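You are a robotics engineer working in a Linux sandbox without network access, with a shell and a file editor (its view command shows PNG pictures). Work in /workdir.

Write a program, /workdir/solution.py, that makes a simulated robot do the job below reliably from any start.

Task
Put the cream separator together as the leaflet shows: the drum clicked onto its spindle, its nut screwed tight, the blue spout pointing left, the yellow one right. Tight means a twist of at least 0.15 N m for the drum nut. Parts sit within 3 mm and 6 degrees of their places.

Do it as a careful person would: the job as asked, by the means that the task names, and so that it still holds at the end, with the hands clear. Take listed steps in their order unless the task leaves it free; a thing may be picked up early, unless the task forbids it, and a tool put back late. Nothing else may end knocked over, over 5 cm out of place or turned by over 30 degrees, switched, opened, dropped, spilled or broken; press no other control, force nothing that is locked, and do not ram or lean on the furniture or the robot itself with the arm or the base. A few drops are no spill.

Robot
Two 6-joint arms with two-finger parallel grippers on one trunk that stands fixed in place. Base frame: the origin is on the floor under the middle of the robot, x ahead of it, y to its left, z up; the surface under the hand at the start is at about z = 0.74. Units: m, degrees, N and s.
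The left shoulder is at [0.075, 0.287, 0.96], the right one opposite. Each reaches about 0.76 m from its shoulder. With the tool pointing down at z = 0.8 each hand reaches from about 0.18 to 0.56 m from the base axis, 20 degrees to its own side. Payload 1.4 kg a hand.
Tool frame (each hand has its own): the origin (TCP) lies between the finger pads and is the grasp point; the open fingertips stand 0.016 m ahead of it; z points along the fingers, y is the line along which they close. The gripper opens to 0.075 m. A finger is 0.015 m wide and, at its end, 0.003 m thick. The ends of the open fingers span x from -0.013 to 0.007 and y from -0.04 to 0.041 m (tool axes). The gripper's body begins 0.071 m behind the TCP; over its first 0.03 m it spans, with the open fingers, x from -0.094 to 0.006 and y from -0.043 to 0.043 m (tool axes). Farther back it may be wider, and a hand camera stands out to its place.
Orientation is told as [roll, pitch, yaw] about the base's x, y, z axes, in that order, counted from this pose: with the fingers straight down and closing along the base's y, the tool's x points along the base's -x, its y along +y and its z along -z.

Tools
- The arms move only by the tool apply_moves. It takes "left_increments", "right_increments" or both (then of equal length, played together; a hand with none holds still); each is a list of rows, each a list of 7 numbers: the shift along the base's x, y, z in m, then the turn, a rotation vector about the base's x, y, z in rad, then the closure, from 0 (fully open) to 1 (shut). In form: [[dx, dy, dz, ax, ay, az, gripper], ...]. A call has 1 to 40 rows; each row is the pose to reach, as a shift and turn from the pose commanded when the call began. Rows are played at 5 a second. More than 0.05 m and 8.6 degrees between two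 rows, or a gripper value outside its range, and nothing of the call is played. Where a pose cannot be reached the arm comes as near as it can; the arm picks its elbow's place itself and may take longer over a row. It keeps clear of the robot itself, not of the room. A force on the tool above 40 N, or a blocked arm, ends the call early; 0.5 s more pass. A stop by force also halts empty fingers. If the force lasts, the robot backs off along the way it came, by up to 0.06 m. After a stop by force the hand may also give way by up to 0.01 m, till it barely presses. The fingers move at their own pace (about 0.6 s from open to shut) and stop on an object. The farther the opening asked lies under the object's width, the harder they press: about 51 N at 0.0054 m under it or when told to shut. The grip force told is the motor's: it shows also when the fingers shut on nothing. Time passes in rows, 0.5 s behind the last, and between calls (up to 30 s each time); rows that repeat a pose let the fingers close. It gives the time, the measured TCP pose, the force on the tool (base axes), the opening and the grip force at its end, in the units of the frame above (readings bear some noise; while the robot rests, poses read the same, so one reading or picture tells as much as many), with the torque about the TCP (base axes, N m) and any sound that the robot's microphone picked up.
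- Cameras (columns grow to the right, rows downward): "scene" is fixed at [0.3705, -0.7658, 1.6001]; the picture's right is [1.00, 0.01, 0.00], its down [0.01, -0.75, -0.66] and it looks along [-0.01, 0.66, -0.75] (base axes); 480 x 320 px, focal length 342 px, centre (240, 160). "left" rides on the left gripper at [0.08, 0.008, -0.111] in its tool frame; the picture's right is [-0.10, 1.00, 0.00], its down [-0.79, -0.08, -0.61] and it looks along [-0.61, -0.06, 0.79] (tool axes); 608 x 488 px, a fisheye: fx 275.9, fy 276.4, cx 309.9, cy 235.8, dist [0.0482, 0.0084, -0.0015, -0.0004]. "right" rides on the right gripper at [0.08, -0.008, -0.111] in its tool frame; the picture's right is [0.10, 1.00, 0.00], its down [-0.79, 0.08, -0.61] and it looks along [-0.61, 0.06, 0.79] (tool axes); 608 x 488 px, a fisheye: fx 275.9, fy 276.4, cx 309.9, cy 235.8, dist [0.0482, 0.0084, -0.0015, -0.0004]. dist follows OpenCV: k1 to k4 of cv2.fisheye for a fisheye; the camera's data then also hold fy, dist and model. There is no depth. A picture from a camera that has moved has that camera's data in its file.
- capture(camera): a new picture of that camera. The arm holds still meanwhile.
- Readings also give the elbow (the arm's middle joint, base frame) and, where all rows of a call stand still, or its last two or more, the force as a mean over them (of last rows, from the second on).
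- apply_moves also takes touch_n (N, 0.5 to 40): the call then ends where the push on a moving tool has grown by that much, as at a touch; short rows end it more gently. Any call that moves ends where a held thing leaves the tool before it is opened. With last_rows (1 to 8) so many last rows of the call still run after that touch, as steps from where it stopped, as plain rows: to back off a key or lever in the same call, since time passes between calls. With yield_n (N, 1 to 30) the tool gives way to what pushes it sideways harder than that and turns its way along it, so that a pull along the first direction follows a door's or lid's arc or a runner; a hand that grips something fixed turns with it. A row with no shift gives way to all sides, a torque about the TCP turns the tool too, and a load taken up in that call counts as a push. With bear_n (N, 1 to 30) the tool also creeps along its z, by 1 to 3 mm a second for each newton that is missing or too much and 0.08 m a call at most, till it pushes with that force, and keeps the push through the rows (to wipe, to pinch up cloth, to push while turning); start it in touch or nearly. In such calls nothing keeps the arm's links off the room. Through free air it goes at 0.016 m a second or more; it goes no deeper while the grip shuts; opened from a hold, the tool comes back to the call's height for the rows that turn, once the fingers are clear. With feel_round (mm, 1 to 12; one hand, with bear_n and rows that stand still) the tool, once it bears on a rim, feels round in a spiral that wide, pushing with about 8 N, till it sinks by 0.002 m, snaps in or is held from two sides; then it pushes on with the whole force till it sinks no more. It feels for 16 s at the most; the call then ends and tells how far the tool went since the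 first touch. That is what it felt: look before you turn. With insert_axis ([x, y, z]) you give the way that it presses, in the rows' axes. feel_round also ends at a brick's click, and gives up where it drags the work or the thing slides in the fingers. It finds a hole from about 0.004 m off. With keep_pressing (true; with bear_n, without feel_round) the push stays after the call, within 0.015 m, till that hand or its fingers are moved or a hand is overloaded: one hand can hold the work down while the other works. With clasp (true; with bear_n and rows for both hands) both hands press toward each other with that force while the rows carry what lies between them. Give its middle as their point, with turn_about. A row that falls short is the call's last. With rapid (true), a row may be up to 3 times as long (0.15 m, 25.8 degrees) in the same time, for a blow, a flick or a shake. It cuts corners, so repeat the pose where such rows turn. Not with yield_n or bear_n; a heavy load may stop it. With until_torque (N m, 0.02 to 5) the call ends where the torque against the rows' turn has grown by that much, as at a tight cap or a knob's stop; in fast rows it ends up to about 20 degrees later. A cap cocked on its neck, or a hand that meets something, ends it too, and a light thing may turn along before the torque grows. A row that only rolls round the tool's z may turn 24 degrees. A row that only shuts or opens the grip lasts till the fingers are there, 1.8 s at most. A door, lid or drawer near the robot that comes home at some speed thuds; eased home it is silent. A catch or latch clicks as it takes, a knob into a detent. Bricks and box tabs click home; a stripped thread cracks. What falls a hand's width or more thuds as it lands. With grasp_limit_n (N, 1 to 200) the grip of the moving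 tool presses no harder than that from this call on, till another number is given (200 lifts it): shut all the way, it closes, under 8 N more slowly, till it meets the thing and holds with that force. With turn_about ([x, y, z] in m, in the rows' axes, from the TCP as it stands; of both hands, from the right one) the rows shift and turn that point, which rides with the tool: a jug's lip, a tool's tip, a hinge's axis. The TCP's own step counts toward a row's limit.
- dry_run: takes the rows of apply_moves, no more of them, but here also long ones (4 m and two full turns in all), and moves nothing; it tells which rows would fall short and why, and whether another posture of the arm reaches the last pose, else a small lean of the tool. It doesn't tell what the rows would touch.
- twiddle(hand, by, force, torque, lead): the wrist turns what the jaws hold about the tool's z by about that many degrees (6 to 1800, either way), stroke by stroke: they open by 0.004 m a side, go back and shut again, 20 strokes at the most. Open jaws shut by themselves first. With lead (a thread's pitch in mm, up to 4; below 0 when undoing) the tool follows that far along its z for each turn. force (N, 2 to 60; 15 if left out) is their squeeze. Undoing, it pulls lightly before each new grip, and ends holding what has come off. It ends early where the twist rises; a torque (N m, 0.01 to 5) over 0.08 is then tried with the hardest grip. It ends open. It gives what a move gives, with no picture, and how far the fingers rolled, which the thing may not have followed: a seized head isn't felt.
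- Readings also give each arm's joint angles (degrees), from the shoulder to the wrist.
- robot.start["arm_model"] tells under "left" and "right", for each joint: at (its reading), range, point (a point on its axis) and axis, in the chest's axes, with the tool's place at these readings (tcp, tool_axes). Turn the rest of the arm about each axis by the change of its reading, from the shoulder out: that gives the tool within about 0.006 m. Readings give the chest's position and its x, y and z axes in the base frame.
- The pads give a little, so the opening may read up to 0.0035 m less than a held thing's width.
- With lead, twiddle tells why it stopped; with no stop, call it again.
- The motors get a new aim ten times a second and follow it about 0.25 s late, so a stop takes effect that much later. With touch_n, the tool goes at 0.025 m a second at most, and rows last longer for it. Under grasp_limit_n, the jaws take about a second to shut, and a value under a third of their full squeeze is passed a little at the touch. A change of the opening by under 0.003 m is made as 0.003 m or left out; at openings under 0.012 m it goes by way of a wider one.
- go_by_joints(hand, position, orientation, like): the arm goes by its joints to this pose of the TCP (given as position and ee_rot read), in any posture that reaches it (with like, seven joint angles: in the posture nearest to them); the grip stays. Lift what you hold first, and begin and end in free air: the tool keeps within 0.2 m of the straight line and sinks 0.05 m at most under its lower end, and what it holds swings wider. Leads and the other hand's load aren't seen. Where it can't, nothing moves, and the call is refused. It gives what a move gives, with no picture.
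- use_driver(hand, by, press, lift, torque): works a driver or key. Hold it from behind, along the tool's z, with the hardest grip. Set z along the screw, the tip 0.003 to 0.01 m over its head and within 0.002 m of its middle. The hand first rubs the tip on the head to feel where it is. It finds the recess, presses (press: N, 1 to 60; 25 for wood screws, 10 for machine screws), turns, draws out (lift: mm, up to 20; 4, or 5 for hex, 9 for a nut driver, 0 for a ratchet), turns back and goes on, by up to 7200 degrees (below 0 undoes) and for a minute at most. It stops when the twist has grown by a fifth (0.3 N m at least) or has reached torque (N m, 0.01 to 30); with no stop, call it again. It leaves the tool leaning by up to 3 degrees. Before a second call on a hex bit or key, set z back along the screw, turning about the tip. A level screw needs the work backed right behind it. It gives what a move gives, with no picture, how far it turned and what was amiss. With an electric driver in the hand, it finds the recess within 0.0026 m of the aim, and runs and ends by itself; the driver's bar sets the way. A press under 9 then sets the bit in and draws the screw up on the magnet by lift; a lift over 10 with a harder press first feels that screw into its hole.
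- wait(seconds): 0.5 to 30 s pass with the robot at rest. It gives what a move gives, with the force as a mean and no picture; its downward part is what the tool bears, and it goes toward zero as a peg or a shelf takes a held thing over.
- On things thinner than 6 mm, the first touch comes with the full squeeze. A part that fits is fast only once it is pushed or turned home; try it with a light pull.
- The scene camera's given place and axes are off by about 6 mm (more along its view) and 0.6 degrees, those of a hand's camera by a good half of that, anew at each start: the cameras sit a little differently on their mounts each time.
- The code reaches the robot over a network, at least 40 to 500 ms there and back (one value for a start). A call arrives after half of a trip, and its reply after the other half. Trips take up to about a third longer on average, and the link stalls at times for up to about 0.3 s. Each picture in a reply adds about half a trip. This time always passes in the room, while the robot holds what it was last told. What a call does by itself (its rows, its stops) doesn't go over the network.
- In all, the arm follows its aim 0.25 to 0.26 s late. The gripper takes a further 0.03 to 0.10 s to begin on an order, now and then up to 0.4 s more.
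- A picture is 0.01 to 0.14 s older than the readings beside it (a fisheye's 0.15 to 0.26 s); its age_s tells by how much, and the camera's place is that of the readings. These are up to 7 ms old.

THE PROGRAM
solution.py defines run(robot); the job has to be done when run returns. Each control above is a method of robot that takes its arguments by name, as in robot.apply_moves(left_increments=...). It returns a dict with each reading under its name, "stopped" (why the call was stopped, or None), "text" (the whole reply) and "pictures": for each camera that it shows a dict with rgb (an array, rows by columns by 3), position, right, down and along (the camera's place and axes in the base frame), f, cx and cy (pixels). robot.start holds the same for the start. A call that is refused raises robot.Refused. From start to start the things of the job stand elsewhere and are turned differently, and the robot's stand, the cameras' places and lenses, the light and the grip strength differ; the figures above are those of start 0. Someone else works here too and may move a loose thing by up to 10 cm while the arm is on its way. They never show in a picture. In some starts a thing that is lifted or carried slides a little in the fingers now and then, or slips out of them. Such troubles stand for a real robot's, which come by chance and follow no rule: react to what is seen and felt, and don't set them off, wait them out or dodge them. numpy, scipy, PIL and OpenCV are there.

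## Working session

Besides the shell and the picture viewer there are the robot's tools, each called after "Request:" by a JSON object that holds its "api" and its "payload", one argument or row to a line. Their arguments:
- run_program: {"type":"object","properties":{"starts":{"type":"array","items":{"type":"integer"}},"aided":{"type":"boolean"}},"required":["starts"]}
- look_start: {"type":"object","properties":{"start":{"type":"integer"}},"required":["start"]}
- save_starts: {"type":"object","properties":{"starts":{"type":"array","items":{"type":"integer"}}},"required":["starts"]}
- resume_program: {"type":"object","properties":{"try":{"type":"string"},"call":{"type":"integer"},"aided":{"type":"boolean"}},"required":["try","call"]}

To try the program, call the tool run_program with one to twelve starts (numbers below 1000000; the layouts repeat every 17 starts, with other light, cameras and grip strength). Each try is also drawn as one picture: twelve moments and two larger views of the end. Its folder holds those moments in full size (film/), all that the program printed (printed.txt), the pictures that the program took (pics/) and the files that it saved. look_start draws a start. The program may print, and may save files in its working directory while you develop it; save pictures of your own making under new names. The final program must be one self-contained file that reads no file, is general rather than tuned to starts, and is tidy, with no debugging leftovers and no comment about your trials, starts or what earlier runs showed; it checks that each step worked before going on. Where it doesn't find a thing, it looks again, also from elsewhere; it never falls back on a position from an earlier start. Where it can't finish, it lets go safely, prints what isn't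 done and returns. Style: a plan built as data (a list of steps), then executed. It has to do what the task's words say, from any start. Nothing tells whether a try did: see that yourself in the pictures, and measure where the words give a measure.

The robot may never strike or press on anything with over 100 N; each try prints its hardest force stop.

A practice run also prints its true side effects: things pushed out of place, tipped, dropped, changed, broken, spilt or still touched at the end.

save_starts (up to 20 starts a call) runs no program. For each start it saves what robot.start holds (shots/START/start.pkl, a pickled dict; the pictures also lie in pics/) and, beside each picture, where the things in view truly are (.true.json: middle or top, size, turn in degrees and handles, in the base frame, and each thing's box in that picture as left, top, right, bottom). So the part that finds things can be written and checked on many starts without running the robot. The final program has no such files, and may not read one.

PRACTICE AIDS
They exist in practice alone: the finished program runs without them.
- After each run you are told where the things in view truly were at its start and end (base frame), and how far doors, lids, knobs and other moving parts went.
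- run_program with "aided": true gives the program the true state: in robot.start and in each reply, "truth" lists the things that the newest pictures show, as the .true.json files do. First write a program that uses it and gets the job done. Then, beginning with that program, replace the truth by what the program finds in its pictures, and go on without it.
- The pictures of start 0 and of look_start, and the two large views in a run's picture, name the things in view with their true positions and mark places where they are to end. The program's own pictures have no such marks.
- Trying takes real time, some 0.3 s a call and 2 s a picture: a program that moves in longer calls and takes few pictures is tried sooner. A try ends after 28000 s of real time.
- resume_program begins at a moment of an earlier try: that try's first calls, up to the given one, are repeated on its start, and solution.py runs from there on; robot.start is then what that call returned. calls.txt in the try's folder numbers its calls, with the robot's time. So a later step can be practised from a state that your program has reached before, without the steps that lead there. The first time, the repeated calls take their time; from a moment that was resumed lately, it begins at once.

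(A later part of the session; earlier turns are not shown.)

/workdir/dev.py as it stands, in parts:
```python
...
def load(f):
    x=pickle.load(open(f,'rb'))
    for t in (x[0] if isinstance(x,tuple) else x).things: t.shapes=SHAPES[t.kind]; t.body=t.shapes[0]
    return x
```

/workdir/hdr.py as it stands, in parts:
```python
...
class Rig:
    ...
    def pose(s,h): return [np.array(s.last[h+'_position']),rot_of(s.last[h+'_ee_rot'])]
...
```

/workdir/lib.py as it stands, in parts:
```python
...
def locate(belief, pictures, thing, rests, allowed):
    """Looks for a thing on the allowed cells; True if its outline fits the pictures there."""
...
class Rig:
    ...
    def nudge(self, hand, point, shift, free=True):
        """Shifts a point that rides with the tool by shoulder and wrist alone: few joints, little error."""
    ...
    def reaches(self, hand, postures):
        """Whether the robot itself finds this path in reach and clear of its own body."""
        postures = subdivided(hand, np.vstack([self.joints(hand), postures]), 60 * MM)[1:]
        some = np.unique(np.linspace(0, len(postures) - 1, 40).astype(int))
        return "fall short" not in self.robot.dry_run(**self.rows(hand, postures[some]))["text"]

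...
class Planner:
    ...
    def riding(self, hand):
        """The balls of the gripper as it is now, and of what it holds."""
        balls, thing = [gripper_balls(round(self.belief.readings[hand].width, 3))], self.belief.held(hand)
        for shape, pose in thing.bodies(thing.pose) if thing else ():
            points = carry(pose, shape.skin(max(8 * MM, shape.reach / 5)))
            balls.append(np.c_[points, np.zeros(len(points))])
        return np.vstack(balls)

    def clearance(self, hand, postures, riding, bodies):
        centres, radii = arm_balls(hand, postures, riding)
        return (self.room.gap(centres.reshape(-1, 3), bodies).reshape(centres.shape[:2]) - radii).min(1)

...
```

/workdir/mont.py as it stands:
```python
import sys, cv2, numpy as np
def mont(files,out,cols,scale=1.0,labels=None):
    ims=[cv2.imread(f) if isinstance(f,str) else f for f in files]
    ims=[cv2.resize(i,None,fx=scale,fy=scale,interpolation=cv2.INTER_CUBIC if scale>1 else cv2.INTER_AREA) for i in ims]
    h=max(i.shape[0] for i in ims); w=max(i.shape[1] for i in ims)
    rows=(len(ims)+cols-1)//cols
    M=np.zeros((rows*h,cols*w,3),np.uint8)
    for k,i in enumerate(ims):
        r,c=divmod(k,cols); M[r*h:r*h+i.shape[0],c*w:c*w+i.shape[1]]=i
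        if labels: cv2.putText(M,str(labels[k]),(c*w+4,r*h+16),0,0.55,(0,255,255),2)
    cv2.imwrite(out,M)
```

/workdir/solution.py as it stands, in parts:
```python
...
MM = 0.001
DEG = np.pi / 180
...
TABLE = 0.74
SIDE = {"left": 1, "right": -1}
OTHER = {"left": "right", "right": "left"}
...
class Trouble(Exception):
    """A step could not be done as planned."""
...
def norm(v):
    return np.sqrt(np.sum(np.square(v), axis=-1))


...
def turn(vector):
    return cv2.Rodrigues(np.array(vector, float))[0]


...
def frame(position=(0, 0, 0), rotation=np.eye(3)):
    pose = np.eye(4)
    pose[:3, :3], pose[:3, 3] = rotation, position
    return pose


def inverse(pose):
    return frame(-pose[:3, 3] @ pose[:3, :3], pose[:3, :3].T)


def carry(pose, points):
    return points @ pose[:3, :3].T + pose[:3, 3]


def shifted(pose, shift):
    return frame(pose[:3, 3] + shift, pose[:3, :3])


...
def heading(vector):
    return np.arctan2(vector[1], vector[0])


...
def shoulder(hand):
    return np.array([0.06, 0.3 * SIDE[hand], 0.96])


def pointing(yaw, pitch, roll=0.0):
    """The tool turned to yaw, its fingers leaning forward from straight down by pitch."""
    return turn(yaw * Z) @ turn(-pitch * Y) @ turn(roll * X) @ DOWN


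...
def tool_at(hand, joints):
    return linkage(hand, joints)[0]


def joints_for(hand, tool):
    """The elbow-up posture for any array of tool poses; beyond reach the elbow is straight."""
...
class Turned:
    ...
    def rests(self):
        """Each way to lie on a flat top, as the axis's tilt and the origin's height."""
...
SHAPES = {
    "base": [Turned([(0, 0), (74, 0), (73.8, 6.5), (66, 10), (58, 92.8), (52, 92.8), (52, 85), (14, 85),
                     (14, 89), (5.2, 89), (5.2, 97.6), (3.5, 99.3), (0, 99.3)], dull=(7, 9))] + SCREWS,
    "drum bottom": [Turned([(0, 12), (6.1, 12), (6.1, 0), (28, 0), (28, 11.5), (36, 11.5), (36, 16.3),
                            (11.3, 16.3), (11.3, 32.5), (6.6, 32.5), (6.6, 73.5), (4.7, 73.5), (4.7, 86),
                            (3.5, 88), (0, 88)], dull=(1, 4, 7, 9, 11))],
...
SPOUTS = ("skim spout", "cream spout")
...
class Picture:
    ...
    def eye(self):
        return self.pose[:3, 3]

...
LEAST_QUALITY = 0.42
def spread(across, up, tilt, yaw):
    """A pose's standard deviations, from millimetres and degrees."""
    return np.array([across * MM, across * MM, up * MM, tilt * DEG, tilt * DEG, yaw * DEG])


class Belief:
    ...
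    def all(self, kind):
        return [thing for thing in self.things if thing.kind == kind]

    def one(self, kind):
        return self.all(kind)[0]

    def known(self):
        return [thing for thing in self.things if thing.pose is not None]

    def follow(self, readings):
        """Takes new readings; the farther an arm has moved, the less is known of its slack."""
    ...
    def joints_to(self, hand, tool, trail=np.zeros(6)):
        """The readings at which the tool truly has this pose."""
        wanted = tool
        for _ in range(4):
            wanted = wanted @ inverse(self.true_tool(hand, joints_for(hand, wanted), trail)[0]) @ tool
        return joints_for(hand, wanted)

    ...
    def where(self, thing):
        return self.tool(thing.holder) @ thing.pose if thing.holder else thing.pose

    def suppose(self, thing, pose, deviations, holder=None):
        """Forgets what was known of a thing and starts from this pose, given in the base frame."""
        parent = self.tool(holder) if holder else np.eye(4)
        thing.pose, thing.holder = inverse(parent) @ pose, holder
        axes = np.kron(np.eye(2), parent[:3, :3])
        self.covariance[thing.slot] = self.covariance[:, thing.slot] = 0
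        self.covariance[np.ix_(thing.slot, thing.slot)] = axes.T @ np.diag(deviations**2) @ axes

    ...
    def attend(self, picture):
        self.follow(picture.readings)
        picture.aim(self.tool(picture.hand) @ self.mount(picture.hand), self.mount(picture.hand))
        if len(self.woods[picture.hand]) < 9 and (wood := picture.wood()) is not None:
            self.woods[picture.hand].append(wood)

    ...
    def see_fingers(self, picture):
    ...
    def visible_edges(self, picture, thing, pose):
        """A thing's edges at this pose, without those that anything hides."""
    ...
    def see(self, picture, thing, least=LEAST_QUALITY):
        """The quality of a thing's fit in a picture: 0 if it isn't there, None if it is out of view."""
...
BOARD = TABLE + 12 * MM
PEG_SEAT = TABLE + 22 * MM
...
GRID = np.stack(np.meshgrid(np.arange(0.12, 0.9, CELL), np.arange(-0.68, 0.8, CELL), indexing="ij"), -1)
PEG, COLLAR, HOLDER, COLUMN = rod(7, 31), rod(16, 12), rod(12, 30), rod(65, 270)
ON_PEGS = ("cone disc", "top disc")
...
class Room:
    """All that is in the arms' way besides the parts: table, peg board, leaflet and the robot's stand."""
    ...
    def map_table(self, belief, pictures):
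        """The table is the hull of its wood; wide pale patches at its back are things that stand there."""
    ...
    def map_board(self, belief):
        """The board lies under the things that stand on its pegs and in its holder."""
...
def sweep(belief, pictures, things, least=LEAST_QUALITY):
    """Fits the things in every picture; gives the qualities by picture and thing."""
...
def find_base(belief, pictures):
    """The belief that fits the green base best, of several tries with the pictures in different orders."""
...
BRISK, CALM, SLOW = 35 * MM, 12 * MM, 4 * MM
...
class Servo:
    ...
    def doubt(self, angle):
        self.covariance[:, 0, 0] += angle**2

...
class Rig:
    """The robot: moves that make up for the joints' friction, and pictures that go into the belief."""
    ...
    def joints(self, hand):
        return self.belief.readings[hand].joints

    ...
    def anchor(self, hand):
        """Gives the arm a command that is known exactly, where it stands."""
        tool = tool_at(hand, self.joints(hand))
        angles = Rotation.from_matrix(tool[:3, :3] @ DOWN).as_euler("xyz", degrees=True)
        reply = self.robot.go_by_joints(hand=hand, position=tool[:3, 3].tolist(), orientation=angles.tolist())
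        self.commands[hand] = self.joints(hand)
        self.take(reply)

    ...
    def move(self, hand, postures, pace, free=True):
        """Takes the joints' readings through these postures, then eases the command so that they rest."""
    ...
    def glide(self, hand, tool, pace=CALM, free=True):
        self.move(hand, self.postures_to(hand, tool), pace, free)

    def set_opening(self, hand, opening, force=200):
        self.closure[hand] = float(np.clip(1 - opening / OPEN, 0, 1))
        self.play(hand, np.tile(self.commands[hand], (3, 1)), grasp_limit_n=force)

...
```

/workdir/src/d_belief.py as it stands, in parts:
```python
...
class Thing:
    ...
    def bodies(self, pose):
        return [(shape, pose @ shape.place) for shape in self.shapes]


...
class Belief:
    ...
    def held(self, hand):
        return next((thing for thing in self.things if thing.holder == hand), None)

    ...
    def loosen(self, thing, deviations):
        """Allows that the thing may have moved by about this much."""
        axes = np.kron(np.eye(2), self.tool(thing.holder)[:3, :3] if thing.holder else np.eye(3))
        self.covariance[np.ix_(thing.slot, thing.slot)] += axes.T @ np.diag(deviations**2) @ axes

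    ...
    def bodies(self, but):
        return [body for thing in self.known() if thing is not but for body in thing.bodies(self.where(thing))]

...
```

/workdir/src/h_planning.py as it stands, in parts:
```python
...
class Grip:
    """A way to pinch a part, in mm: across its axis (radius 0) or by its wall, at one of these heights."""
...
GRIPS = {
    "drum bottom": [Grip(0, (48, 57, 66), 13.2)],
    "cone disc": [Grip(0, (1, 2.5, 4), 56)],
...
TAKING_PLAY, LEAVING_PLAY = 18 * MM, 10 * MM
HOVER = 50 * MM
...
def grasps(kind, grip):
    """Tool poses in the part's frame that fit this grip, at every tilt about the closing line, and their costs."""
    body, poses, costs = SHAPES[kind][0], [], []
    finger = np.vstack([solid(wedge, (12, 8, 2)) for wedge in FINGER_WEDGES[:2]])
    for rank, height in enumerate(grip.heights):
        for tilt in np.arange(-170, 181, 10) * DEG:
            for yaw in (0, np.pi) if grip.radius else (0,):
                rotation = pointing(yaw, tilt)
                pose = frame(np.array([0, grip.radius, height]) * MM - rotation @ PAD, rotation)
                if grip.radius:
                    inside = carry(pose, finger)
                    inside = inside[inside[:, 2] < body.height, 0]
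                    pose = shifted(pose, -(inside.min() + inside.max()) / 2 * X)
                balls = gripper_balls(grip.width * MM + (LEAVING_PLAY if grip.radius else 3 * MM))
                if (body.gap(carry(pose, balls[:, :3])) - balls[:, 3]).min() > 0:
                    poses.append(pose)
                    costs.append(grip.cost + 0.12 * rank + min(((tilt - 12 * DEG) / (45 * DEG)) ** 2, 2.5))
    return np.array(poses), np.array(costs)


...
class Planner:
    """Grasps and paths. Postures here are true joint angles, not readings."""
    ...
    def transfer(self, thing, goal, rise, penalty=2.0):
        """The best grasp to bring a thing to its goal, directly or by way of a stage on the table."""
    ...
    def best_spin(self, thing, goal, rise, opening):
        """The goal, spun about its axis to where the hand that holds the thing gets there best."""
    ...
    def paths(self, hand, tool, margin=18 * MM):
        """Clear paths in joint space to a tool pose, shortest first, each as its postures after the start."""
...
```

View /workdir/v/a.png

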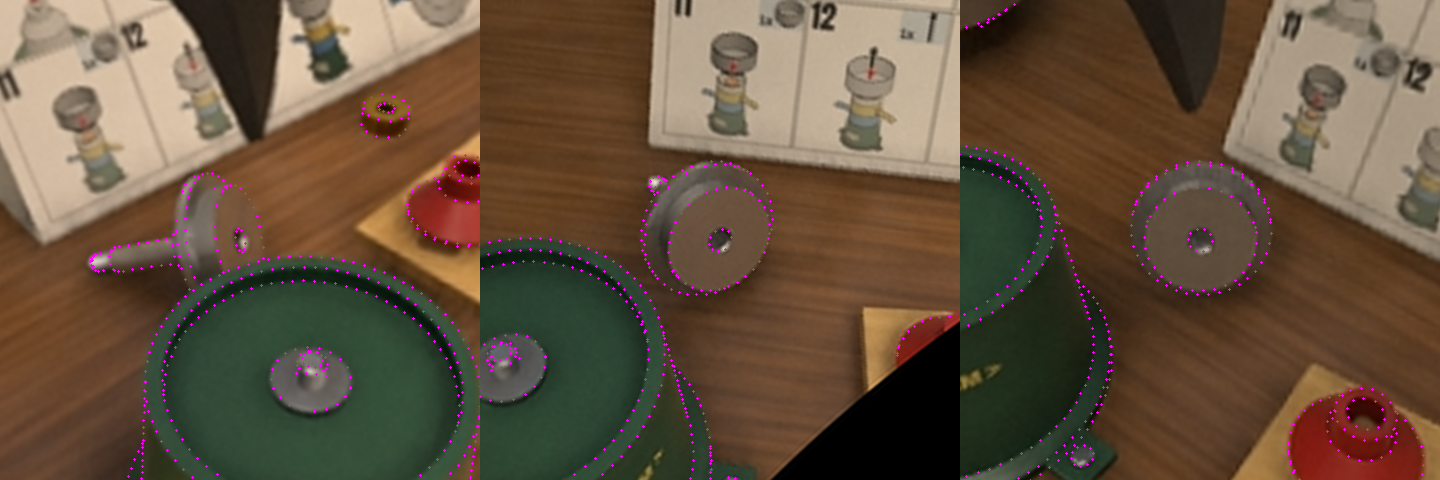

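```bash
cd /workdir; python3 - <<'E'
s=open('src/h_planning.py').read()
s=s.replace('''"drum bottom": [Grip(0, (48, 57, 66), 13.2)],''','''"drum bottom": [Grip(0, (48, 57, 66), 13.2), Grip(0, (2.5, 0.5), 56, 0.5)],''')
s=s.replace("min(((tilt - 12 * DEG) / (45 * DEG)) ** 2, 2.5))","1.5 * np.tanh(((tilt - 12 * DEG) / (55 * DEG)) ** 2))")
open('src/h_planning.py','w').write(s)
E
cat > src/i_job.py <<'E'


# ---------------------------------------------------------------- the job


@dataclass(frozen=True)
class Step:
    """One part to fit, in mm: its foot's height over the table when seated, and lifts above that seat."""

    kind: str
    seat: float
    clear: float  # the lift at which it passes over all that is built so far
    gate: float  # the lift at which its snug fit begins
    bore: float = 0  # the height of that fit in the part
    drop: float = 0  # the lift at which the fingers let go
    yaw: float = 0
    finish: str = None


PLAN = [
    Step("drum bottom", 89, clear=22, gate=10.3, drop=3, finish="click"),
    *[Step("cone disc", 105.3 + 3.5 * i, clear=80 - 3.5 * i, gate=41.2 - 3.5 * i, bore=16, drop=max(9 - 3.5 * i, 2))
      for i in range(6)],
    Step("top disc", 126.3, clear=59, gate=20.2, bore=16, drop=2),
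    Step("drum hood", 105.3, clear=82, gate=16.7, bore=55),
    Step("drum nut", 163.3, clear=24, gate=13.7, finish="screw"),
    Step("skim spout", 87.3, clear=100, gate=5.5, yaw=90),
    Step("cream spout", 131.8, clear=56, gate=5.5, yaw=-90),
    Step("float chamber", 176.3, clear=20, gate=5.5),
    Step("milk float", 184.3, clear=38, gate=7, drop=3),
    Step("milk tank", 205, clear=22, gate=7),
    Step("tank stopper", 210, clear=34, gate=20.7),
]
# Where the left hand looks from first, as x, y, z, yaw and pitch; the right one mirrors it.
VIEWS = [(0.27, 0.30, 1.0, 0, 0), (0.36, 0.2, 1.0, -70, 10), (0.33, 0.12, 0.97, 30, 0), (0.30, 0.0, 0.97, -20, 10),
         (0.44, 0.02, 1.0, -55, 22), (0.50, 0.22, 1.0, -15, 22), (0.48, 0.44, 1.0, 10, 22), (0.30, 0.48, 0.99, 35, 5)]
PARKED = (0.22, 0.52, 1.03, 55, 15)
SEARCH_ORDER = [SPOUTS + ("milk tank", "float chamber", "top disc", "milk float"),
                ("cone disc", "drum hood", "drum bottom", "tank stopper", "drum nut")]


def mirrored(hand, view):
    x, y, z, yaw, pitch = view
    return frame([x, y * SIDE[hand], z], pointing(yaw * DEG * SIDE[hand], pitch * DEG))


def usual_rests(thing):
    """How a thing stands before anyone has touched it, as tilts and heights of its origin."""
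    if thing.kind in ON_PEGS:
        return [(0, PEG_SEAT)]
    if thing.kind == "tank stopper":
        return [(0, BOARD)]
    return [(tilt, TABLE + height) for tilt, height in thing.body.rests()
            if tilt == 0 or thing.kind == "drum bottom" and 100 * DEG < tilt < 130 * DEG]


class Job:
    def __init__(self, robot):
        self.rig = Rig(robot, ["base"] + [step.kind for step in PLAN])
        self.room = Room()
        self.parked = set()

    @property
    def belief(self):
        return self.rig.belief

    @property
    def planner(self):
        return Planner(self.belief, self.room)

    # ---- seeing

    def survey(self):
        """Looks over the table with both hands and finds everything."""
        rig, pictures = self.rig, []
        for hand in SIDE:
            rig.anchor(hand)
        rig.move("right", [joints_for("right", mirrored("right", PARKED))], BRISK)
        for hand in SIDE:
            for view in VIEWS:
                rig.move(hand, [joints_for(hand, mirrored(hand, view))], BRISK)
                pictures.append(rig.picture(hand))
            rig.move(hand, [joints_for(hand, mirrored(hand, PARKED))], BRISK)
            self.parked.add(hand)
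        readings = self.belief.readings
        belief = rig.belief = find_base(self.belief, pictures)
        self.room.map_table(belief, pictures)
        allowed = (self.room.to_edge > 0) & (np.minimum(*(norm(GRID - shoulder(hand)[:2]) for hand in SIDE)) < 0.8)
        for kinds in SEARCH_ORDER:
            for kind in kinds:
                for thing in belief.all(kind):
                    locate(belief, pictures, thing, usual_rests(thing), allowed)
            sweep(belief, pictures, sorted(belief.known(), key=lambda thing: -thing.body.radius))
            self.room.map_table(belief, pictures)
            allowed &= self.room.to_tall > 0
        self.room.map_board(belief)
        belief.follow(readings)

    def look(self, hand):
        """Takes a picture and fits all that it shows; gives each thing's quality."""
        belief, picture, qualities = self.belief, self.rig.picture(hand), {}
        belief.attend(picture)
        belief.see_fingers(picture)
        for thing in sorted(belief.known(), key=lambda thing: (thing.kind != "base", -thing.body.radius)):
            if thing.kind != "base":
                belief.loosen(thing, spread(0.3, 0.3, 0.4, 0.4) if thing.holder else spread(0.1, 0.02, 0.02, 0.05))
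            qualities[thing] = belief.see(picture, thing)
            if qualities[thing] is not None:
                thing.misses = 0 if qualities[thing] >= LEAST_QUALITY else thing.misses + 1
        return qualities

    def confirm(self, hand, thing):
        if (self.look(hand)[thing] or 0) < LEAST_QUALITY:
            raise Trouble(f"the {thing.kind} is not where it was")

    # ---- moving

    def travel(self, hand, tool):
        """Goes to a tool pose by a clear path, with the other arm out of the way."""
        if OTHER[hand] not in self.parked:
            self.parked.add(hand)
            self.travel(OTHER[hand], mirrored(OTHER[hand], PARKED))
            self.parked.add(OTHER[hand])
        self.parked.discard(hand)
        for path, _ in zip(self.planner.paths(hand, tool), range(8)):
            postures = [self.belief.joints_to(hand, pose) for pose in tool_at(hand, path)]
            if self.rig.reaches(hand, postures):
                return self.rig.move(hand, postures, BRISK)
        raise Trouble(f"the {hand} arm finds no clear way")

    def rise(self, hand, height, pace=CALM):
        self.rig.glide(hand, shifted(self.belief.tool(hand), height * Z), pace)

    def align(self, thing, point, target, within=0.45 * MM):
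        """Brings a point of a held thing over a target."""
        for _ in range(5):
            now = carry(self.belief.where(thing), point)
            if norm((target - now)[:2]) < within and abs(target[2] - now[2]) < 2 * MM:
                break
            self.rig.nudge(thing.holder, now, (target - now) * [1, 1, abs(target[2] - now[2]) > 1.5 * MM])

    # ---- handling

    def take(self, thing, grasp):
        """Grips a thing where it stands."""
        rig, hand, width = self.rig, grasp.hand, grasp.grip.width * MM
        rig.set_opening(hand, width + TAKING_PLAY)
        self.travel(hand, shifted(thing.pose @ grasp.pose, HOVER * Z))
        self.confirm(hand, thing)
        rig.glide(hand, shifted(thing.pose @ grasp.pose, 14 * MM * Z))
        self.confirm(hand, thing)
        rig.glide(hand, thing.pose @ grasp.pose, SLOW)
        for _ in range(2):
            tool = self.belief.tool(hand)[:3, 3]
            if norm(shift := (thing.pose @ grasp.pose)[:3, 3] - tool) > 1.2 * MM:
                rig.nudge(hand, tool, shift)
        rig.set_opening(hand, 0)
        if not max(width - 5 * MM, 0.5 * MM) < rig.width(hand) < width + 4 * MM:
            raise Trouble(f"the fingers did not close on the {thing.kind}")
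        self.belief.suppose(thing, thing.pose, spread(1.5, 1.5, 2.5, 2.5), hand)

    def lift(self, thing):
        hand = thing.holder
        self.rig.servos[hand].doubt(0.3 * DEG)
        self.rise(hand, HOVER)
        self.confirm(hand, thing)

    def let_go(self, thing, rests_at, rise):
        """Opens the fingers and takes the hand away upward."""
        hand = thing.holder
        self.rig.set_opening(hand, self.rig.width(hand) + LEAVING_PLAY + 1.5 * MM)
        self.belief.suppose(thing, rests_at, spread(1.2, 2, 1.5, 1.5))
        self.rig.servos[hand].doubt(0.3 * DEG)
        self.rise(hand, rise)
        return hand

    def set_down(self, thing, stage):
        """Puts a held thing on the table."""
        hand = thing.holder
        stage = self.planner.best_spin(thing, stage, HOVER, self.rig.width(hand) + LEAVING_PLAY)
        self.travel(hand, shifted(stage, 35 * MM * Z) @ inverse(thing.pose))
        self.confirm(hand, thing)
        self.rig.glide(hand, shifted(stage, 6 * MM * Z) @ inverse(thing.pose))
        self.rig.glide(hand, shifted(stage, -2 * MM * Z) @ inverse(thing.pose), SLOW, free=False)
        self.let_go(thing, self.belief.where(thing), HOVER)
        self.confirm(hand, thing)

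    def seat_of(self, step, lift=0, spin=np.eye(4)):
        base = self.belief.one("base").pose
        return base @ frame((step.seat + lift) * MM * Z, turn(step.yaw * DEG * Z)) @ spin

    def insert(self, thing, step):
        """Lowers a held part onto the stack; gives the spin at which it arrives."""
        rig, hand = self.rig, thing.holder
        low = self.seat_of(step, step.drop)
        spin = inverse(low) @ self.planner.best_spin(thing, low, (step.clear - step.drop) * MM, rig.width(hand) + LEAVING_PLAY)
        bore = step.bore * MM * Z

        def tool(lift):
            return self.seat_of(step, lift, spin) @ inverse(thing.pose)

        def lifted():
            return carry(inverse(self.seat_of(step)) @ self.belief.where(thing), bore)[2] / MM - step.bore

        self.travel(hand, tool(step.clear))
        self.confirm(hand, thing)
        for attempt in range(8):
            rig.glide(hand, tool(step.gate + 4))
            if attempt < 2:
                self.look(hand)
            aside = (attempt > 1) * 1.3 * MM * turn(attempt * 60 * DEG * Z)[:, 0]
            self.align(thing, bore, carry(self.seat_of(step, step.gate + 3), bore) + aside)
            now = carry(self.belief.where(thing), bore)
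            rig.nudge(hand, now, -(lifted() - step.gate + 7) * MM * Z, free=False)
            if lifted() < step.gate - 3:
                break
        else:
            raise Trouble(f"the {thing.kind} does not go in")
        if lifted() > step.drop + 1:
            rig.glide(hand, tool(step.drop - 1), CALM, free=False)
        return spin

    def fit(self, step):
        """Fetches the step's part and puts it in its place."""
        thing = next(thing for thing in self.belief.all(step.kind) if not thing.fitted)
        for _ in range(3):
            grasp = self.planner.transfer(thing, self.seat_of(step, step.drop), (step.clear - step.drop) * MM)
            if not grasp:
                raise Trouble(f"the {thing.kind} can't be gripped where it is")
            self.take(thing, grasp)
            self.lift(thing)
            if grasp.stage is None:
                break
            self.set_down(thing, grasp.stage)
        spin = self.insert(thing, step)
        hand = self.let_go(thing, self.seat_of(step, 0, spin), (step.clear - step.drop) * MM)
        self.look(hand)
        thing.fitted = True
E
cat > zdev.py <<'E'


# ================= dev only
import pickle,os,json,time,sys
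np.set_printoptions(suppress=True,linewidth=200,precision=1)
class Spy:
    def __init__(s,r,n=0): s.r=r; s.start=r.start; s.Refused=r.Refused; s.n=n; s.t=0
    def __getattr__(s,name):
        f=getattr(s.r,name)
        def g(**kw):
            r=f(**kw); s.n+=1; s.t=r.get('t',s.t)
            if name not in('capture','dry_run'):
                x=' | '.join(l for l in r['text'].split('\n') if not l.startswith(('t:','left_','right_','chest','left joints','right joints')))
                if x: say('NOTE',x[:400])
            if name=='dry_run' and 'short' in r['text']: say('DRY',r['text'][:300])
            return r
        return g
SPY=[None]; LOGF=open('trace.txt','w') if 'runs/' in os.getcwd() or 1 else None
def say(*a): print(f'[{SPY[0].n} {SPY[0].t:.0f}]',*a,file=LOGF,flush=True)
def rel(job,t):
    p=inverse(job.belief.one('base').pose)@job.belief.where(t); return f'{p[:3,3]*1000} tilt{p[:2,2]/DEG} yaw{heading(p[:,0])/DEG:.0f}'
def short(k): return k.split()[0][:4] if 'spout' in k or k.startswith('top') else k.split()[-1][:4]
def wrap_method(cls,name,before=None,after=None):
    f=getattr(cls,name)
    def g(self,*a,**k):
        if before: before(self,*a,**k)
        r=f(self,*a,**k)
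        if after: after(self,r,*a,**k)
        return r
    setattr(cls,name,g)
CUR={}
def after_pic(rig,p,hand): CUR['pic']=p
def after_look(job,Q,hand):
    p=CUR['pic']; B=job.belief; t=B.held(hand) or CUR.get('thing') or B.one('base')
    if t.pose is None: t=B.one('base')
    say('look',hand[0],' '.join(f'{short(k.kind)}{q:.2f}'.replace('0.','.') for k,q in Q.items() if q is not None and (q<0.5 or k is t or k.kind=='base')),'|',short(t.kind),rel(job,t))
    E=np.vstack([B.visible_edges(p,x,B.where(x))[0] for x in B.known()])
    pickle.dump(dict(jpg=cv2.imencode('.png',np.ascontiguousarray(p.rgb[...,::-1]))[1],focal=p.focal,centre=p.centre,bend=p.bend,pose=p.pose,edges=E.astype(np.float32),target=carry(B.where(t),t.middle),half=t.body.reach*1.3+0.025,things=[(x.kind,B.where(x),x.holder) for x in B.known()],tool=B.tool(hand),width=job.rig.width(hand),hand=hand),open(f'look{SPY[0].n:04}.pkl','wb'))
def after_move(rig,r,hand,postures,pace,free=True):
    t=rig.belief.held(hand)
    if t and JOB and norm(rig.belief.where(t)[:2,3]-rig.belief.one('base').pose[:2,3])<0.03 or not free: say('  move',pace*1000,'err',(tool_at(hand,rig.joints(hand))-tool_at(hand,np.array(postures[-1])))[:3,3]*1000,rel(JOB[0],t) if t else '','F',np.array(rig.reply.get(hand+'_mean force',rig.reply[hand+'_contact_force'])))
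def before_take(job,thing,g):
    CUR['thing']=thing; T=thing.pose@g.pose
    say('TAKE',thing.kind,g.hand,f'cost{g.cost:.1f} w{g.grip.width} tilt{np.arctan2(g.pose[2,0],-g.pose[2,2])/-DEG:.0f} h{g.pose[2,3]*1000:.0f}',T[:3,3]*1000,joints_for(g.hand,T)/DEG,'STAGE' if g.stage is not None else '')
JOB=[]
wrap_method(Rig,'picture',after=after_pic); wrap_method(Job,'look',after=after_look); wrap_method(Rig,'move',after=after_move); wrap_method(Job,'take',before=before_take)
wrap_method(Rig,'set_opening',after=lambda rig,r,hand,o,force=200: say('  grip',f'{o*1000:.0f}->{rig.width(hand)*1000:.1f} {rig.reply[hand+"_grip_force"]}N') if o==0 else None)
class Pk(pickle.Pickler):
    def persistent_id(s,o):
        if isinstance(o,Spy): return 'robot'
        if isinstance(o,Turned): return ('shape',ALLSH().index(o))
    def reducer_override(s,o):
        if isinstance(o,type) and globals().get(o.__name__) is o and o.__module__==__name__: return (eval,(o.__name__,))
        return NotImplemented
def ALLSH(): return [x for v in SHAPES.values() for x in v]+[PEG,COLLAR,HOLDER,COLUMN]
class Un(pickle.Unpickler):
    def persistent_load(s,i): return SPY[0] if i=='robot' else ALLSH()[i[1]]
    def find_class(s,m,n):
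        if n=='eval': return lambda x: globals()[x]
        return super().find_class(m,n)
def checkpoint(job,i):
    with open(f'state{i:02}.pkl','wb') as f: Pk(f).dump((job,i,SPY[0].n,SPY[0].t))
    say('CHECKPOINT',i,'call',SPY[0].n)
def run(robot):
    SPY[0]=spy=Spy(robot)
    if RESUME: job,first,spy.n,spy.t=Un(open('/workdir/runs/'+RESUME,'rb')).load(); JOB.append(job)
    else:
        job=Job(spy); job.survey(); first=0; JOB.append(job)
        say('survey',job.belief.one('base').pose[:3,3]*1000,[t.kind for t in job.belief.things if t.pose is None])
    try:
        for i in range(first,LAST):
            checkpoint(job,i); job.fit(PLAN[i])
        checkpoint(job,LAST)
        if 'extra' in globals(): extra(job)
    except Trouble as e: say('TROUBLE',e); print('TROUBLE',e)
E
cat > mk.py <<'E'
import sys,glob
a=dict(x.split('=',1) for x in sys.argv[1:])
src=''.join(open(f).read() for f in sorted(glob.glob('/workdir/src/[a-y]_*.py')))
if 'final' not in a:
    src+=open('/workdir/zdev.py').read()+f"\nRESUME={a.get('resume')!r}\nLAST={a.get('last','len(PLAN)')}\n"
    if 'extra' in a: src+=open(a['extra']).read()
compile(src,'solution.py','exec'); open('/workdir/solution.py','w').write(src)
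E
cat > sh.py <<'E'
# usage: sh.py RUN n1 n2 ... [raw|full] : zoomed overlays of logged looks
import sys,glob,pickle,cv2,numpy as np
from mont import mont
run=glob.glob('/workdir/runs/'+sys.argv[1]+'*')[0]; opt=[a for a in sys.argv[2:] if not a.isdigit()]; ims=[]; ns=[int(a) for a in sys.argv[2:] if a.isdigit()]
U=lambda v:v/np.linalg.norm(v)
for n in ns:
    d=pickle.load(open(f'{run}/look{n:04}.pkl','rb')); im=cv2.imdecode(d['jpg'],1); o=d['pose'][:3,3]; R=d['pose'][:3,:3]
    def proj(p):
        c=(p-o)@R; r=np.maximum(np.hypot(c[...,0],c[...,1]),1e-9); t=np.minimum(np.arctan2(r,c[...,2]),1.6); return c[...,:2]*(t*np.polyval(d['bend'],t*t)/r)[...,None]*d['focal']+d['centre']
    if 'full' in opt:
        im=im[:370].copy()
        if 'raw' not in opt:
            for u,v in proj(d['edges']): cv2.circle(im,(int(round(u)),int(round(v))),0,(255,0,255),-1)
        ims.append(cv2.rotate(im,cv2.ROTATE_180)); continue
    W=400; a=d['target']-o; D=np.linalg.norm(a); a=a/D; r=U(np.cross(a,[0,0,1])); dn=np.cross(a,r); f=W/2/min(d['half']/D,1.0)
    u,v=np.meshgrid(np.arange(W)-W/2,np.arange(W)-W/2); m=proj(o+(a+u[...,None]/f*r+v[...,None]/f*dn)).astype(np.float32)
    im=cv2.remap(im,m[...,0],m[...,1],cv2.INTER_LANCZOS4); c=d['edges']-o
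    if 'raw' not in opt:
        for x,y,z in zip(c@r,c@dn,c@a):
            if z>0.01: cv2.circle(im,(int(round(x/z*f+W/2)),int(round(y/z*f+W/2))),1,(255,0,255),-1)
    ims.append(im)
mont(ims,'/workdir/v/a.png',min(len(ims),3 if 'full' in opt else 4),labels=ns)
E
sed -i 's/^SEATS=.*/SEATS=[(s.kind,s.seat+s.drop,s.clear-s.drop,s.yaw) for s in PLAN]/' t14.py
python3 -c "import dev"; (python3 t14.py 0 1 2 3 > o1.txt 2>&1 &  python3 t14.py 4 5 6 7 8 > o2.txt 2>&1; wait); sleep 3; cat o1.txt o2.txt; python3 mk.py last=1
```

```text
start 0: bottom r c2.6 a90 2s | disc r c1.8 a20 2s | disc r c0.2 a20 5s | hood l c0.0 a10 2s | nut r c0.5 a30 3s | skim l c0.2 a10 2s | crea l c0.5 a10 | chamber l c0.1 a10 | float l c1.9 a10 2s | tank l c0.3 a30 | stopper r c0.8 a50 | 
start 1: bottom l c0.0 a10 3s | disc r c0.4 a30 3s | hood l c0.0 a20 2s | nut r c0.6 a30 2s | skim l c0.2 a20 | crea l c0.7 a20 | chamber l c0.2 a20 | float l c0.7 a30 2s | tank l c0.4 a30 | stopper r c0.7 a50 | 
start 2: bottom l c0.0 a10 3s | disc r c0.1 a10 5s | hood l c0.0 a10 3s | nut r c0.2 a10 3s | skim r c0.2 a20 2s | crea l c0.4 a10 2s | chamber l c0.1 a10 2s | float l c1.8 a-20 4s | tank l c0.3 a20 | stopper r c0.3 a30 | 
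start 3: bottom r c3.7 a120 STAGE(0.24,-0.01,t114) 4s | bottom r c1.7 a80 5s | disc r c0.2 a20 4s | hood l c0.4 a40 | nut r c0.3 a20 3s | skim r c0.2 a20 | crea l c0.2 a20 | chamber l c0.2 a20 | float r c0.4 a20 2s | tank l c0.3 a30 | stopper r c0.4 a40 | 
start 4: bottom l c4.4 a130 STAGE(0.24,-0.01,t114) 4s | bottom r c1.7 a80 5s | disc r c0.2 a20 3s | hood r c0.0 a20 2s | nut r c0.3 a20 3s | skim l c0.3 a20 | crea l c0.2 a20 | chamber l c0.2 a20 | float l c2.0 a50 | tank l c0.5 a40 | stopper r c0.4 a40 | 
start 5: bottom l c3.3 a90 2s | disc r c0.1 a10 3s | hood r c0.0 a20 | nut r c0.3 a10 2s | skim r c0.2 a20 | crea l c0.7 a20 | chamber l c0.2 a20 | float l c0.4 a20 3s | tank l c0.5 a40 | stopper r c0.4 a40 | 
start 6: bottom r c0.0 a10 3s | disc r c0.2 a20 5s | hood r c0.0 a20 2s | nut l c0.5 a20 4s | skim l c0.3 a20 | crea l c1.3 a10 | chamber l c0.2 a20 | float l c0.9 a40 3s | tank l c0.5 a40 | stopper r c0.4 a40 | 
start 7: bottom r c3.1 a90 | disc r c0.2 a20 4s | hood r c0.0 a20 | nut r c0.3 a20 3s | skim l c0.2 a10 | crea l c0.7 a10 | chamber l c0.1 a10 | float r c0.4 a20 3s | tank l c0.3 a30 | stopper r c0.5 a40 | 
start 8: bottom r c4.7 a150 STAGE(0.34,-0.50,t114) 3s | bottom r c2.7 a90 4s | disc r c0.4 a30 | hood r c0.2 a30 | nut r c0.8 a40 | skim l c0.5 a30 | crea l c0.5 a30 | chamber l c0.4 a30 | float r c0.6 a30 | tank l c0.6 a40 | stopper r c0.7 a50 | 
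```

Request:
{"api": "run_program", "payload": {
  "starts": [6,0]
}}

```text
start 6: the program ran to its end; ended at 166 s after 63 calls; force stops 0; side effects: none; picture: runs/012_start6/film.png
truly, at the start (base frame, m): cone disc middle [0.328, -0.198, 0.771], turned -100.0 degrees; cone disc middle [0.313, -0.285, 0.771], turned -100.0 degrees; cone disc middle [0.297, -0.371, 0.771], turned -100.0 degrees; cone disc middle [0.414, -0.213, 0.771], turned -100.0 degrees; cone disc middle [0.399, -0.3, 0.771], turned -100.0 degrees; cone disc middle [0.384, -0.387, 0.771], turned -100.0 degrees; top disc middle [0.501, -0.229, 0.777], turned -100.0 degrees; drum hood middle [0.266, 0.139, 0.769], turned -64.0 degrees; skim spout middle [0.283, 0.427, 0.765], turned 80.0 degrees; cream spout middle [0.464, 0.209, 0.765], turned 105.0 degrees; float chamber middle [0.566, 0.42, 0.758], turned -70.0 degrees; milk float middle [0.304, 0.041, 0.748], turned 17.0 degrees; milk tank middle [0.662, 0.092, 0.79], turned -86.0 degrees; tank stopper middle [0.471, -0.402, 0.813], turned -100.0 degrees; drum bottom middle [0.321, -0.077, 0.784], turned -71.0 degrees; drum nut middle [0.527, 0.053, 0.746], turned -11.0 degrees
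truly, at the end (base frame, m): cone disc middle [0.328, -0.198, 0.771], turned -100.0 degrees; cone disc middle [0.313, -0.285, 0.771], turned -100.0 degrees; cone disc middle [0.297, -0.371, 0.771], turned -100.0 degrees; cone disc middle [0.414, -0.213, 0.771], turned -100.0 degrees; cone disc middle [0.399, -0.3, 0.771], turned -100.0 degrees; cone disc middle [0.384, -0.387, 0.771], turned -100.0 degrees; top disc middle [0.501, -0.229, 0.777], turned -100.0 degrees; drum hood middle [0.266, 0.139, 0.769], turned -64.0 degrees; skim spout middle [0.283, 0.427, 0.765], turned 80.0 degrees; cream spout middle [0.464, 0.209, 0.765], turned 105.0 degrees; float chamber middle [0.566, 0.42, 0.758], turned -70.0 degrees; milk float middle [0.304, 0.041, 0.748], turned 17.0 degrees; milk tank middle [0.662, 0.092, 0.79], turned -86.0 degrees; tank stopper middle [0.471, -0.402, 0.813], turned -100.0 degrees; drum bottom middle [0.405, 0.03, 0.874], turned -72.0 degrees; drum nut middle [0.527, 0.053, 0.746], turned -11.0 degrees

start 0: the program ran to its end; ended at 117 s after 41 calls; force stops 0; side effects: sep drum is still touched; picture: runs/012_start0/film.png
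truly, at the start (base frame, m): cone disc middle [0.255, -0.142, 0.771], turned -91.0 degrees; cone disc middle [0.253, -0.23, 0.771], turned -91.0 degrees; cone disc middle [0.252, -0.318, 0.771], turned -91.0 degrees; cone disc middle [0.343, -0.144, 0.771], turned -91.0 degrees; cone disc middle [0.341, -0.232, 0.771], turned -91.0 degrees; cone disc middle [0.34, -0.32, 0.771], turned -91.0 degrees; top disc middle [0.431, -0.145, 0.777], turned -91.0 degrees; drum hood middle [0.281, 0.127, 0.769], turned 82.0 degrees; skim spout middle [0.282, 0.287, 0.765], turned 91.0 degrees; cream spout middle [0.423, 0.311, 0.765], turned 93.0 degrees; float chamber middle [0.503, 0.524, 0.758], turned 24.0 degrees; milk float middle [0.524, 0.069, 0.748], turned -125.0 degrees; milk tank middle [0.603, 0.228, 0.79], turned -100.0 degrees; tank stopper middle [0.428, -0.321, 0.813], turned -91.0 degrees; drum bottom middle [0.3, -0.002, 0.762], turned -9.0 degrees; drum nut middle [0.512, -0.134, 0.746], turned -156.0 degrees
truly, at the end (base frame, m): cone disc middle [0.255, -0.142, 0.771], turned -91.0 degrees; cone disc middle [0.253, -0.23, 0.771], turned -91.0 degrees; cone disc middle [0.252, -0.318, 0.771], turned -91.0 degrees; cone disc middle [0.343, -0.144, 0.771], turned -91.0 degrees; cone disc middle [0.341, -0.232, 0.771], turned -91.0 degrees; cone disc middle [0.34, -0.32, 0.771], turned -91.0 degrees; top disc middle [0.431, -0.145, 0.777], turned -91.0 degrees; drum hood middle [0.281, 0.127, 0.769], turned 82.0 degrees; skim spout middle [0.282, 0.287, 0.765], turned 91.0 degrees; cream spout middle [0.423, 0.311, 0.765], turned 93.0 degrees; float chamber middle [0.503, 0.524, 0.758], turned 24.0 degrees; milk float middle [0.524, 0.069, 0.748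], turned -125.0 degrees; milk tank middle [0.603, 0.228, 0.79], turned -100.0 degrees; tank stopper middle [0.428, -0.321, 0.813], turned -91.0 degrees; drum bottom middle [0.352, -0.01, 0.79], turned -28.0 degrees; drum nut middle [0.512, -0.134, 0.746], turned -156.0 degrees
TROUBLE the drum bottom is not where it was
```

```bash
cd /workdir; cat runs/012_start6/trace.txt runs/012_start0/trace.txt
```

```text
[37 97] survey [402.5  20.9 740. ] []
[37 97] CHECKPOINT 0 call 37
[37 97] TAKE drum bottom right cost0.0 w13.2 tilt10 h56 [314.  -86.1 796. ] [ 40.3  26.1 116.   27.9  89.2  -4.7] 
[41 126] look r base.72 bott.50 | bott [ -84.6 -107.4    0.2] tilt[0. 0.] yaw1
[43 130] look r base.76 bott.56 | bott [ -84.7 -107.5    0.2] tilt[0. 0.] yaw1
[47 138]   grip 0->13.3 53.3N
[49 142] look r base.72 bott.70 | bott [ -89.1 -110.4   44.4] tilt[1.3 0.4] yaw1
[51 147]   move 35.0 err [-0.1 -0.1  2. ] [  0.1  -0.3 113.1] tilt[-0.3 -0.1] yaw-0 F [-3.3 -4.2 -2.9]
[52 147] look r base.74 bott.74 | bott [  0.9  -0.6 113.3] tilt[-0.5  0.2] yaw-0
[53 150]   move 12.0 err [-0.7 -0.6 -0.5] [ -0.9  -0.8 102.8] tilt[0.  0.2] yaw-0 F [-3.3 -3.5 -3.2]
[54 150] look r base.72 bott.72 | bott [ -1.2  -0.5 102.8] tilt[0.2 0.1] yaw-0
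[55 152]   move 4.0 err [-0.7  0.   0.5] [ -0.9   0.1 103.2] tilt[0.1 0.1] yaw0 F [ 0.7  0.7 -1. ]
[56 154]   move 4.0 err [-0.7  0.   0. ] [ -0.9  -0.1 103.2] tilt[0.1 0.1] yaw0 F [ 0.4  0.5 -0.8]
[57 156]   move 4.0 err [-0.5 -0.2  0. ] [ -0.6  -0.3 103.2] tilt[0.1 0.1] yaw0 F [-0.8  0.  -0.9]
[58 157]   move 4.0 err [-0.5 -0.2 -0. ] [ -0.6  -0.3 103.2] tilt[0.1 0.1] yaw0 F [ 0.7 -0.1 -1.1]
[59 159]   move 4.0 err [-0.7 -0.  -0. ] [ -0.9  -0.  103.2] tilt[0.1 0.1] yaw0 F [-2.2 -1.1 -2.6]
[60 161]   move 4.0 err [-0.1 -0.3  0.1] [-0.9 -0.7 92.4] tilt[0.7 0.7] yaw0 F [-1.9 -0.2 -2.1]
[63 165] look r base.73 bott.57 | bott [-0.6 -0.7 91.9] tilt[-0.3  0.3] yaw0
[63 165] CHECKPOINT 1 call 63
[37 89] survey [405.8  80.8 739.9] []
[37 89] CHECKPOINT 0 call 37
[37 89] TAKE drum bottom right cost2.6 w13.2 tilt90 h56 [314.6  -4.3 764.9] [34.7 54.3 84.4 49.5 64.2 40. ] 
[41 117] look r base.73 bott.04 | bott [-145.4  -79.3   39.4] tilt[52.7 -3.7] yaw165
[41 117] TROUBLE the drum bottom is not where it was
```

```bash
cd /workdir; python3 sh.py 012_start0 41 full; cp v/a.png v/b.png; python3 sh.py 012_start6 43 52 54 63; python3 -c "
from mont import mont
mont(['v/b.png','runs/012_start0/film/'+sorted(__import__('os').listdir('runs/012_start0/film'))[-1]],'v/b.png',2)"; ls runs/012_start0/film; tail -8 runs/012_start0/calls.txt | cut -c1-200
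```

```text
00_0s.png
01_7s.png
02_23s.png
03_31s.png
04_40s.png
05_48s.png
06_64s.png
07_73s.png
08_81s.png
09_89s.png
10_117s.png
11_117s.png
34 81.6 s capture
35 85.6 s apply_moves
36 85.8 s capture
37 89.4 s apply_moves
38 110.3 s apply_moves
39 110.8 s dry_run
40 117.1 s apply_moves
41 117.3 s capture
```

View /workdir/runs/012_start0/film.png

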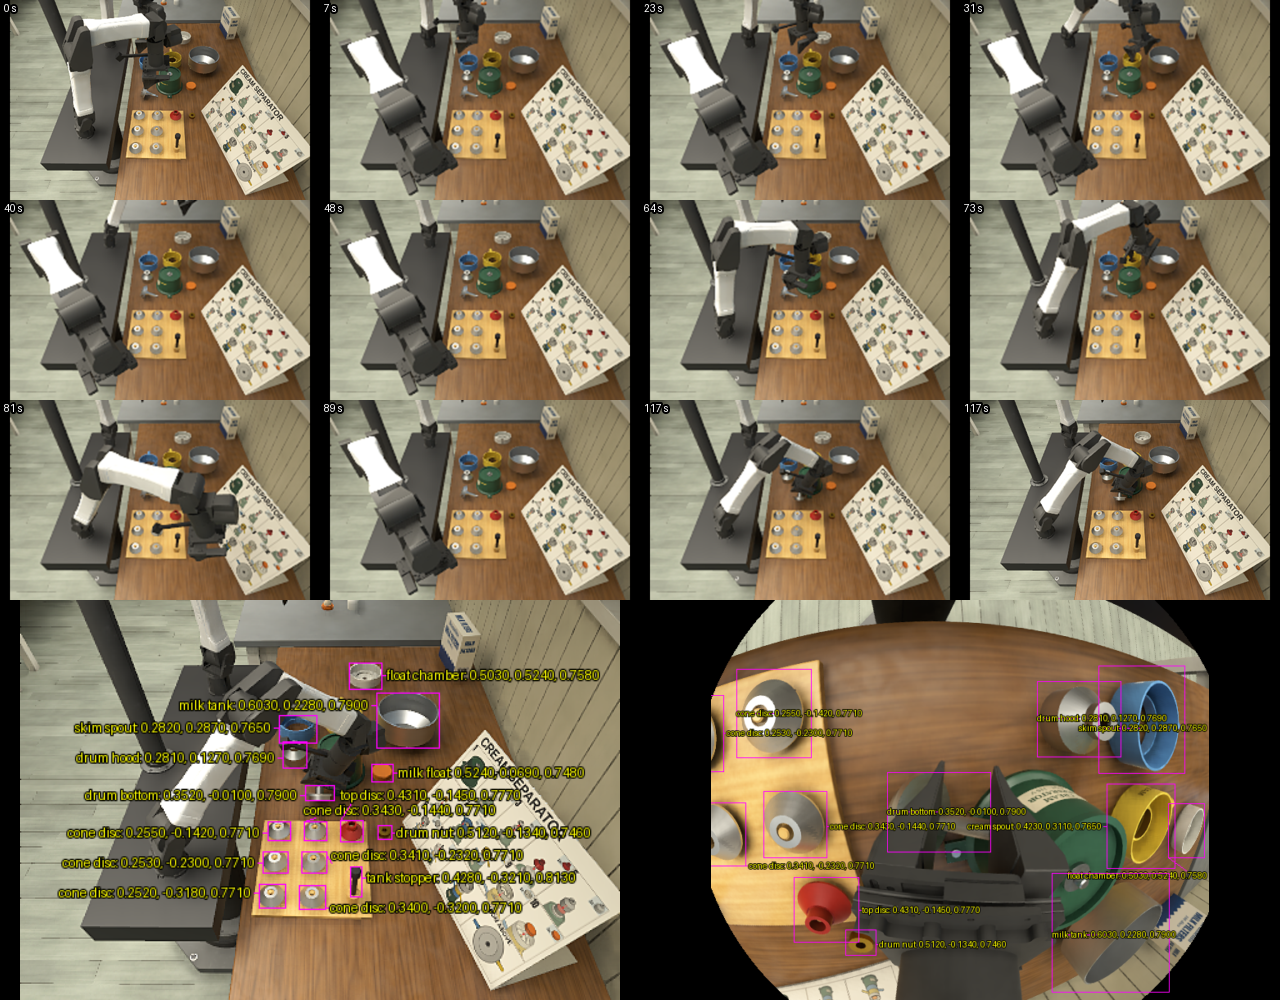

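View /workdir/v/b.png

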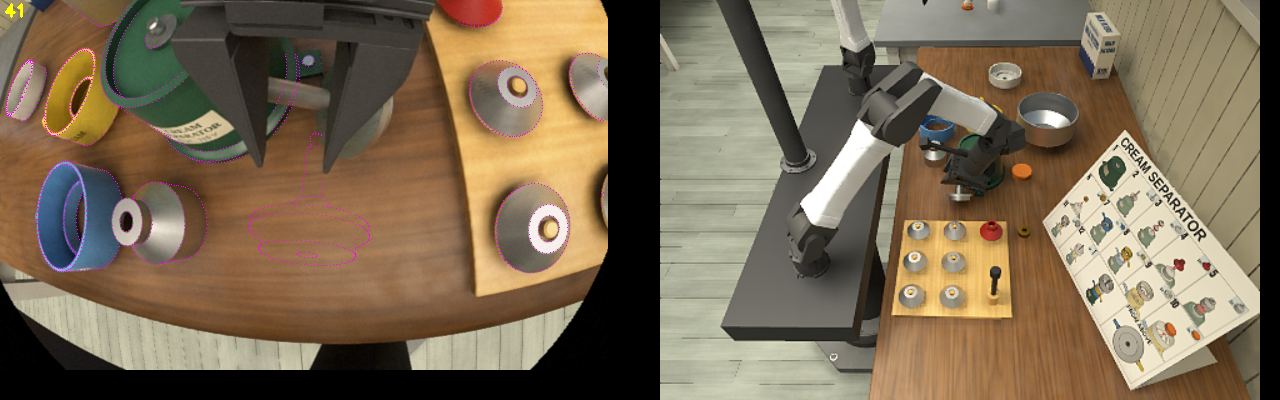

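```bash
cd /workdir; cat > x1.py <<'E'
def extra(job):
    th=job.belief.one('drum bottom'); st=PLAN[0]
    g=job.planner.transfer(th,job.seat_of(st,st.drop),(st.clear-st.drop)*MM); h=g.hand
    job.rig.set_opening(h,0.031)
    path=next(job.planner.paths(h,shifted(th.pose@g.pose,HOVER*Z)))
    cl=job.planner.clearance(h,path,job.planner.riding(h),job.belief.bodies(None)); print(cl*1000)
    for i in range(len(path)//2,len(path),2):
        job.rig.move(h,[job.belief.joints_to(h,t) for t in tool_at(h,path[:i+1] if i==len(path)//2 else path[i-1:i+1])],BRISK)
        r=job.rig.robot.capture(camera='scene'); t=r['truth']; t=t['things'] if isinstance(t,dict) else t
        print(i,job.rig.reply[h+'_position'],[(x['centre'],x['yaw'],x['tilt']) for x in t if x['name']=='drum bottom'])
E
python3 mk.py resume=012_start0/state00.pkl last=0 extra=x1.py
```

```text
(no output)
```

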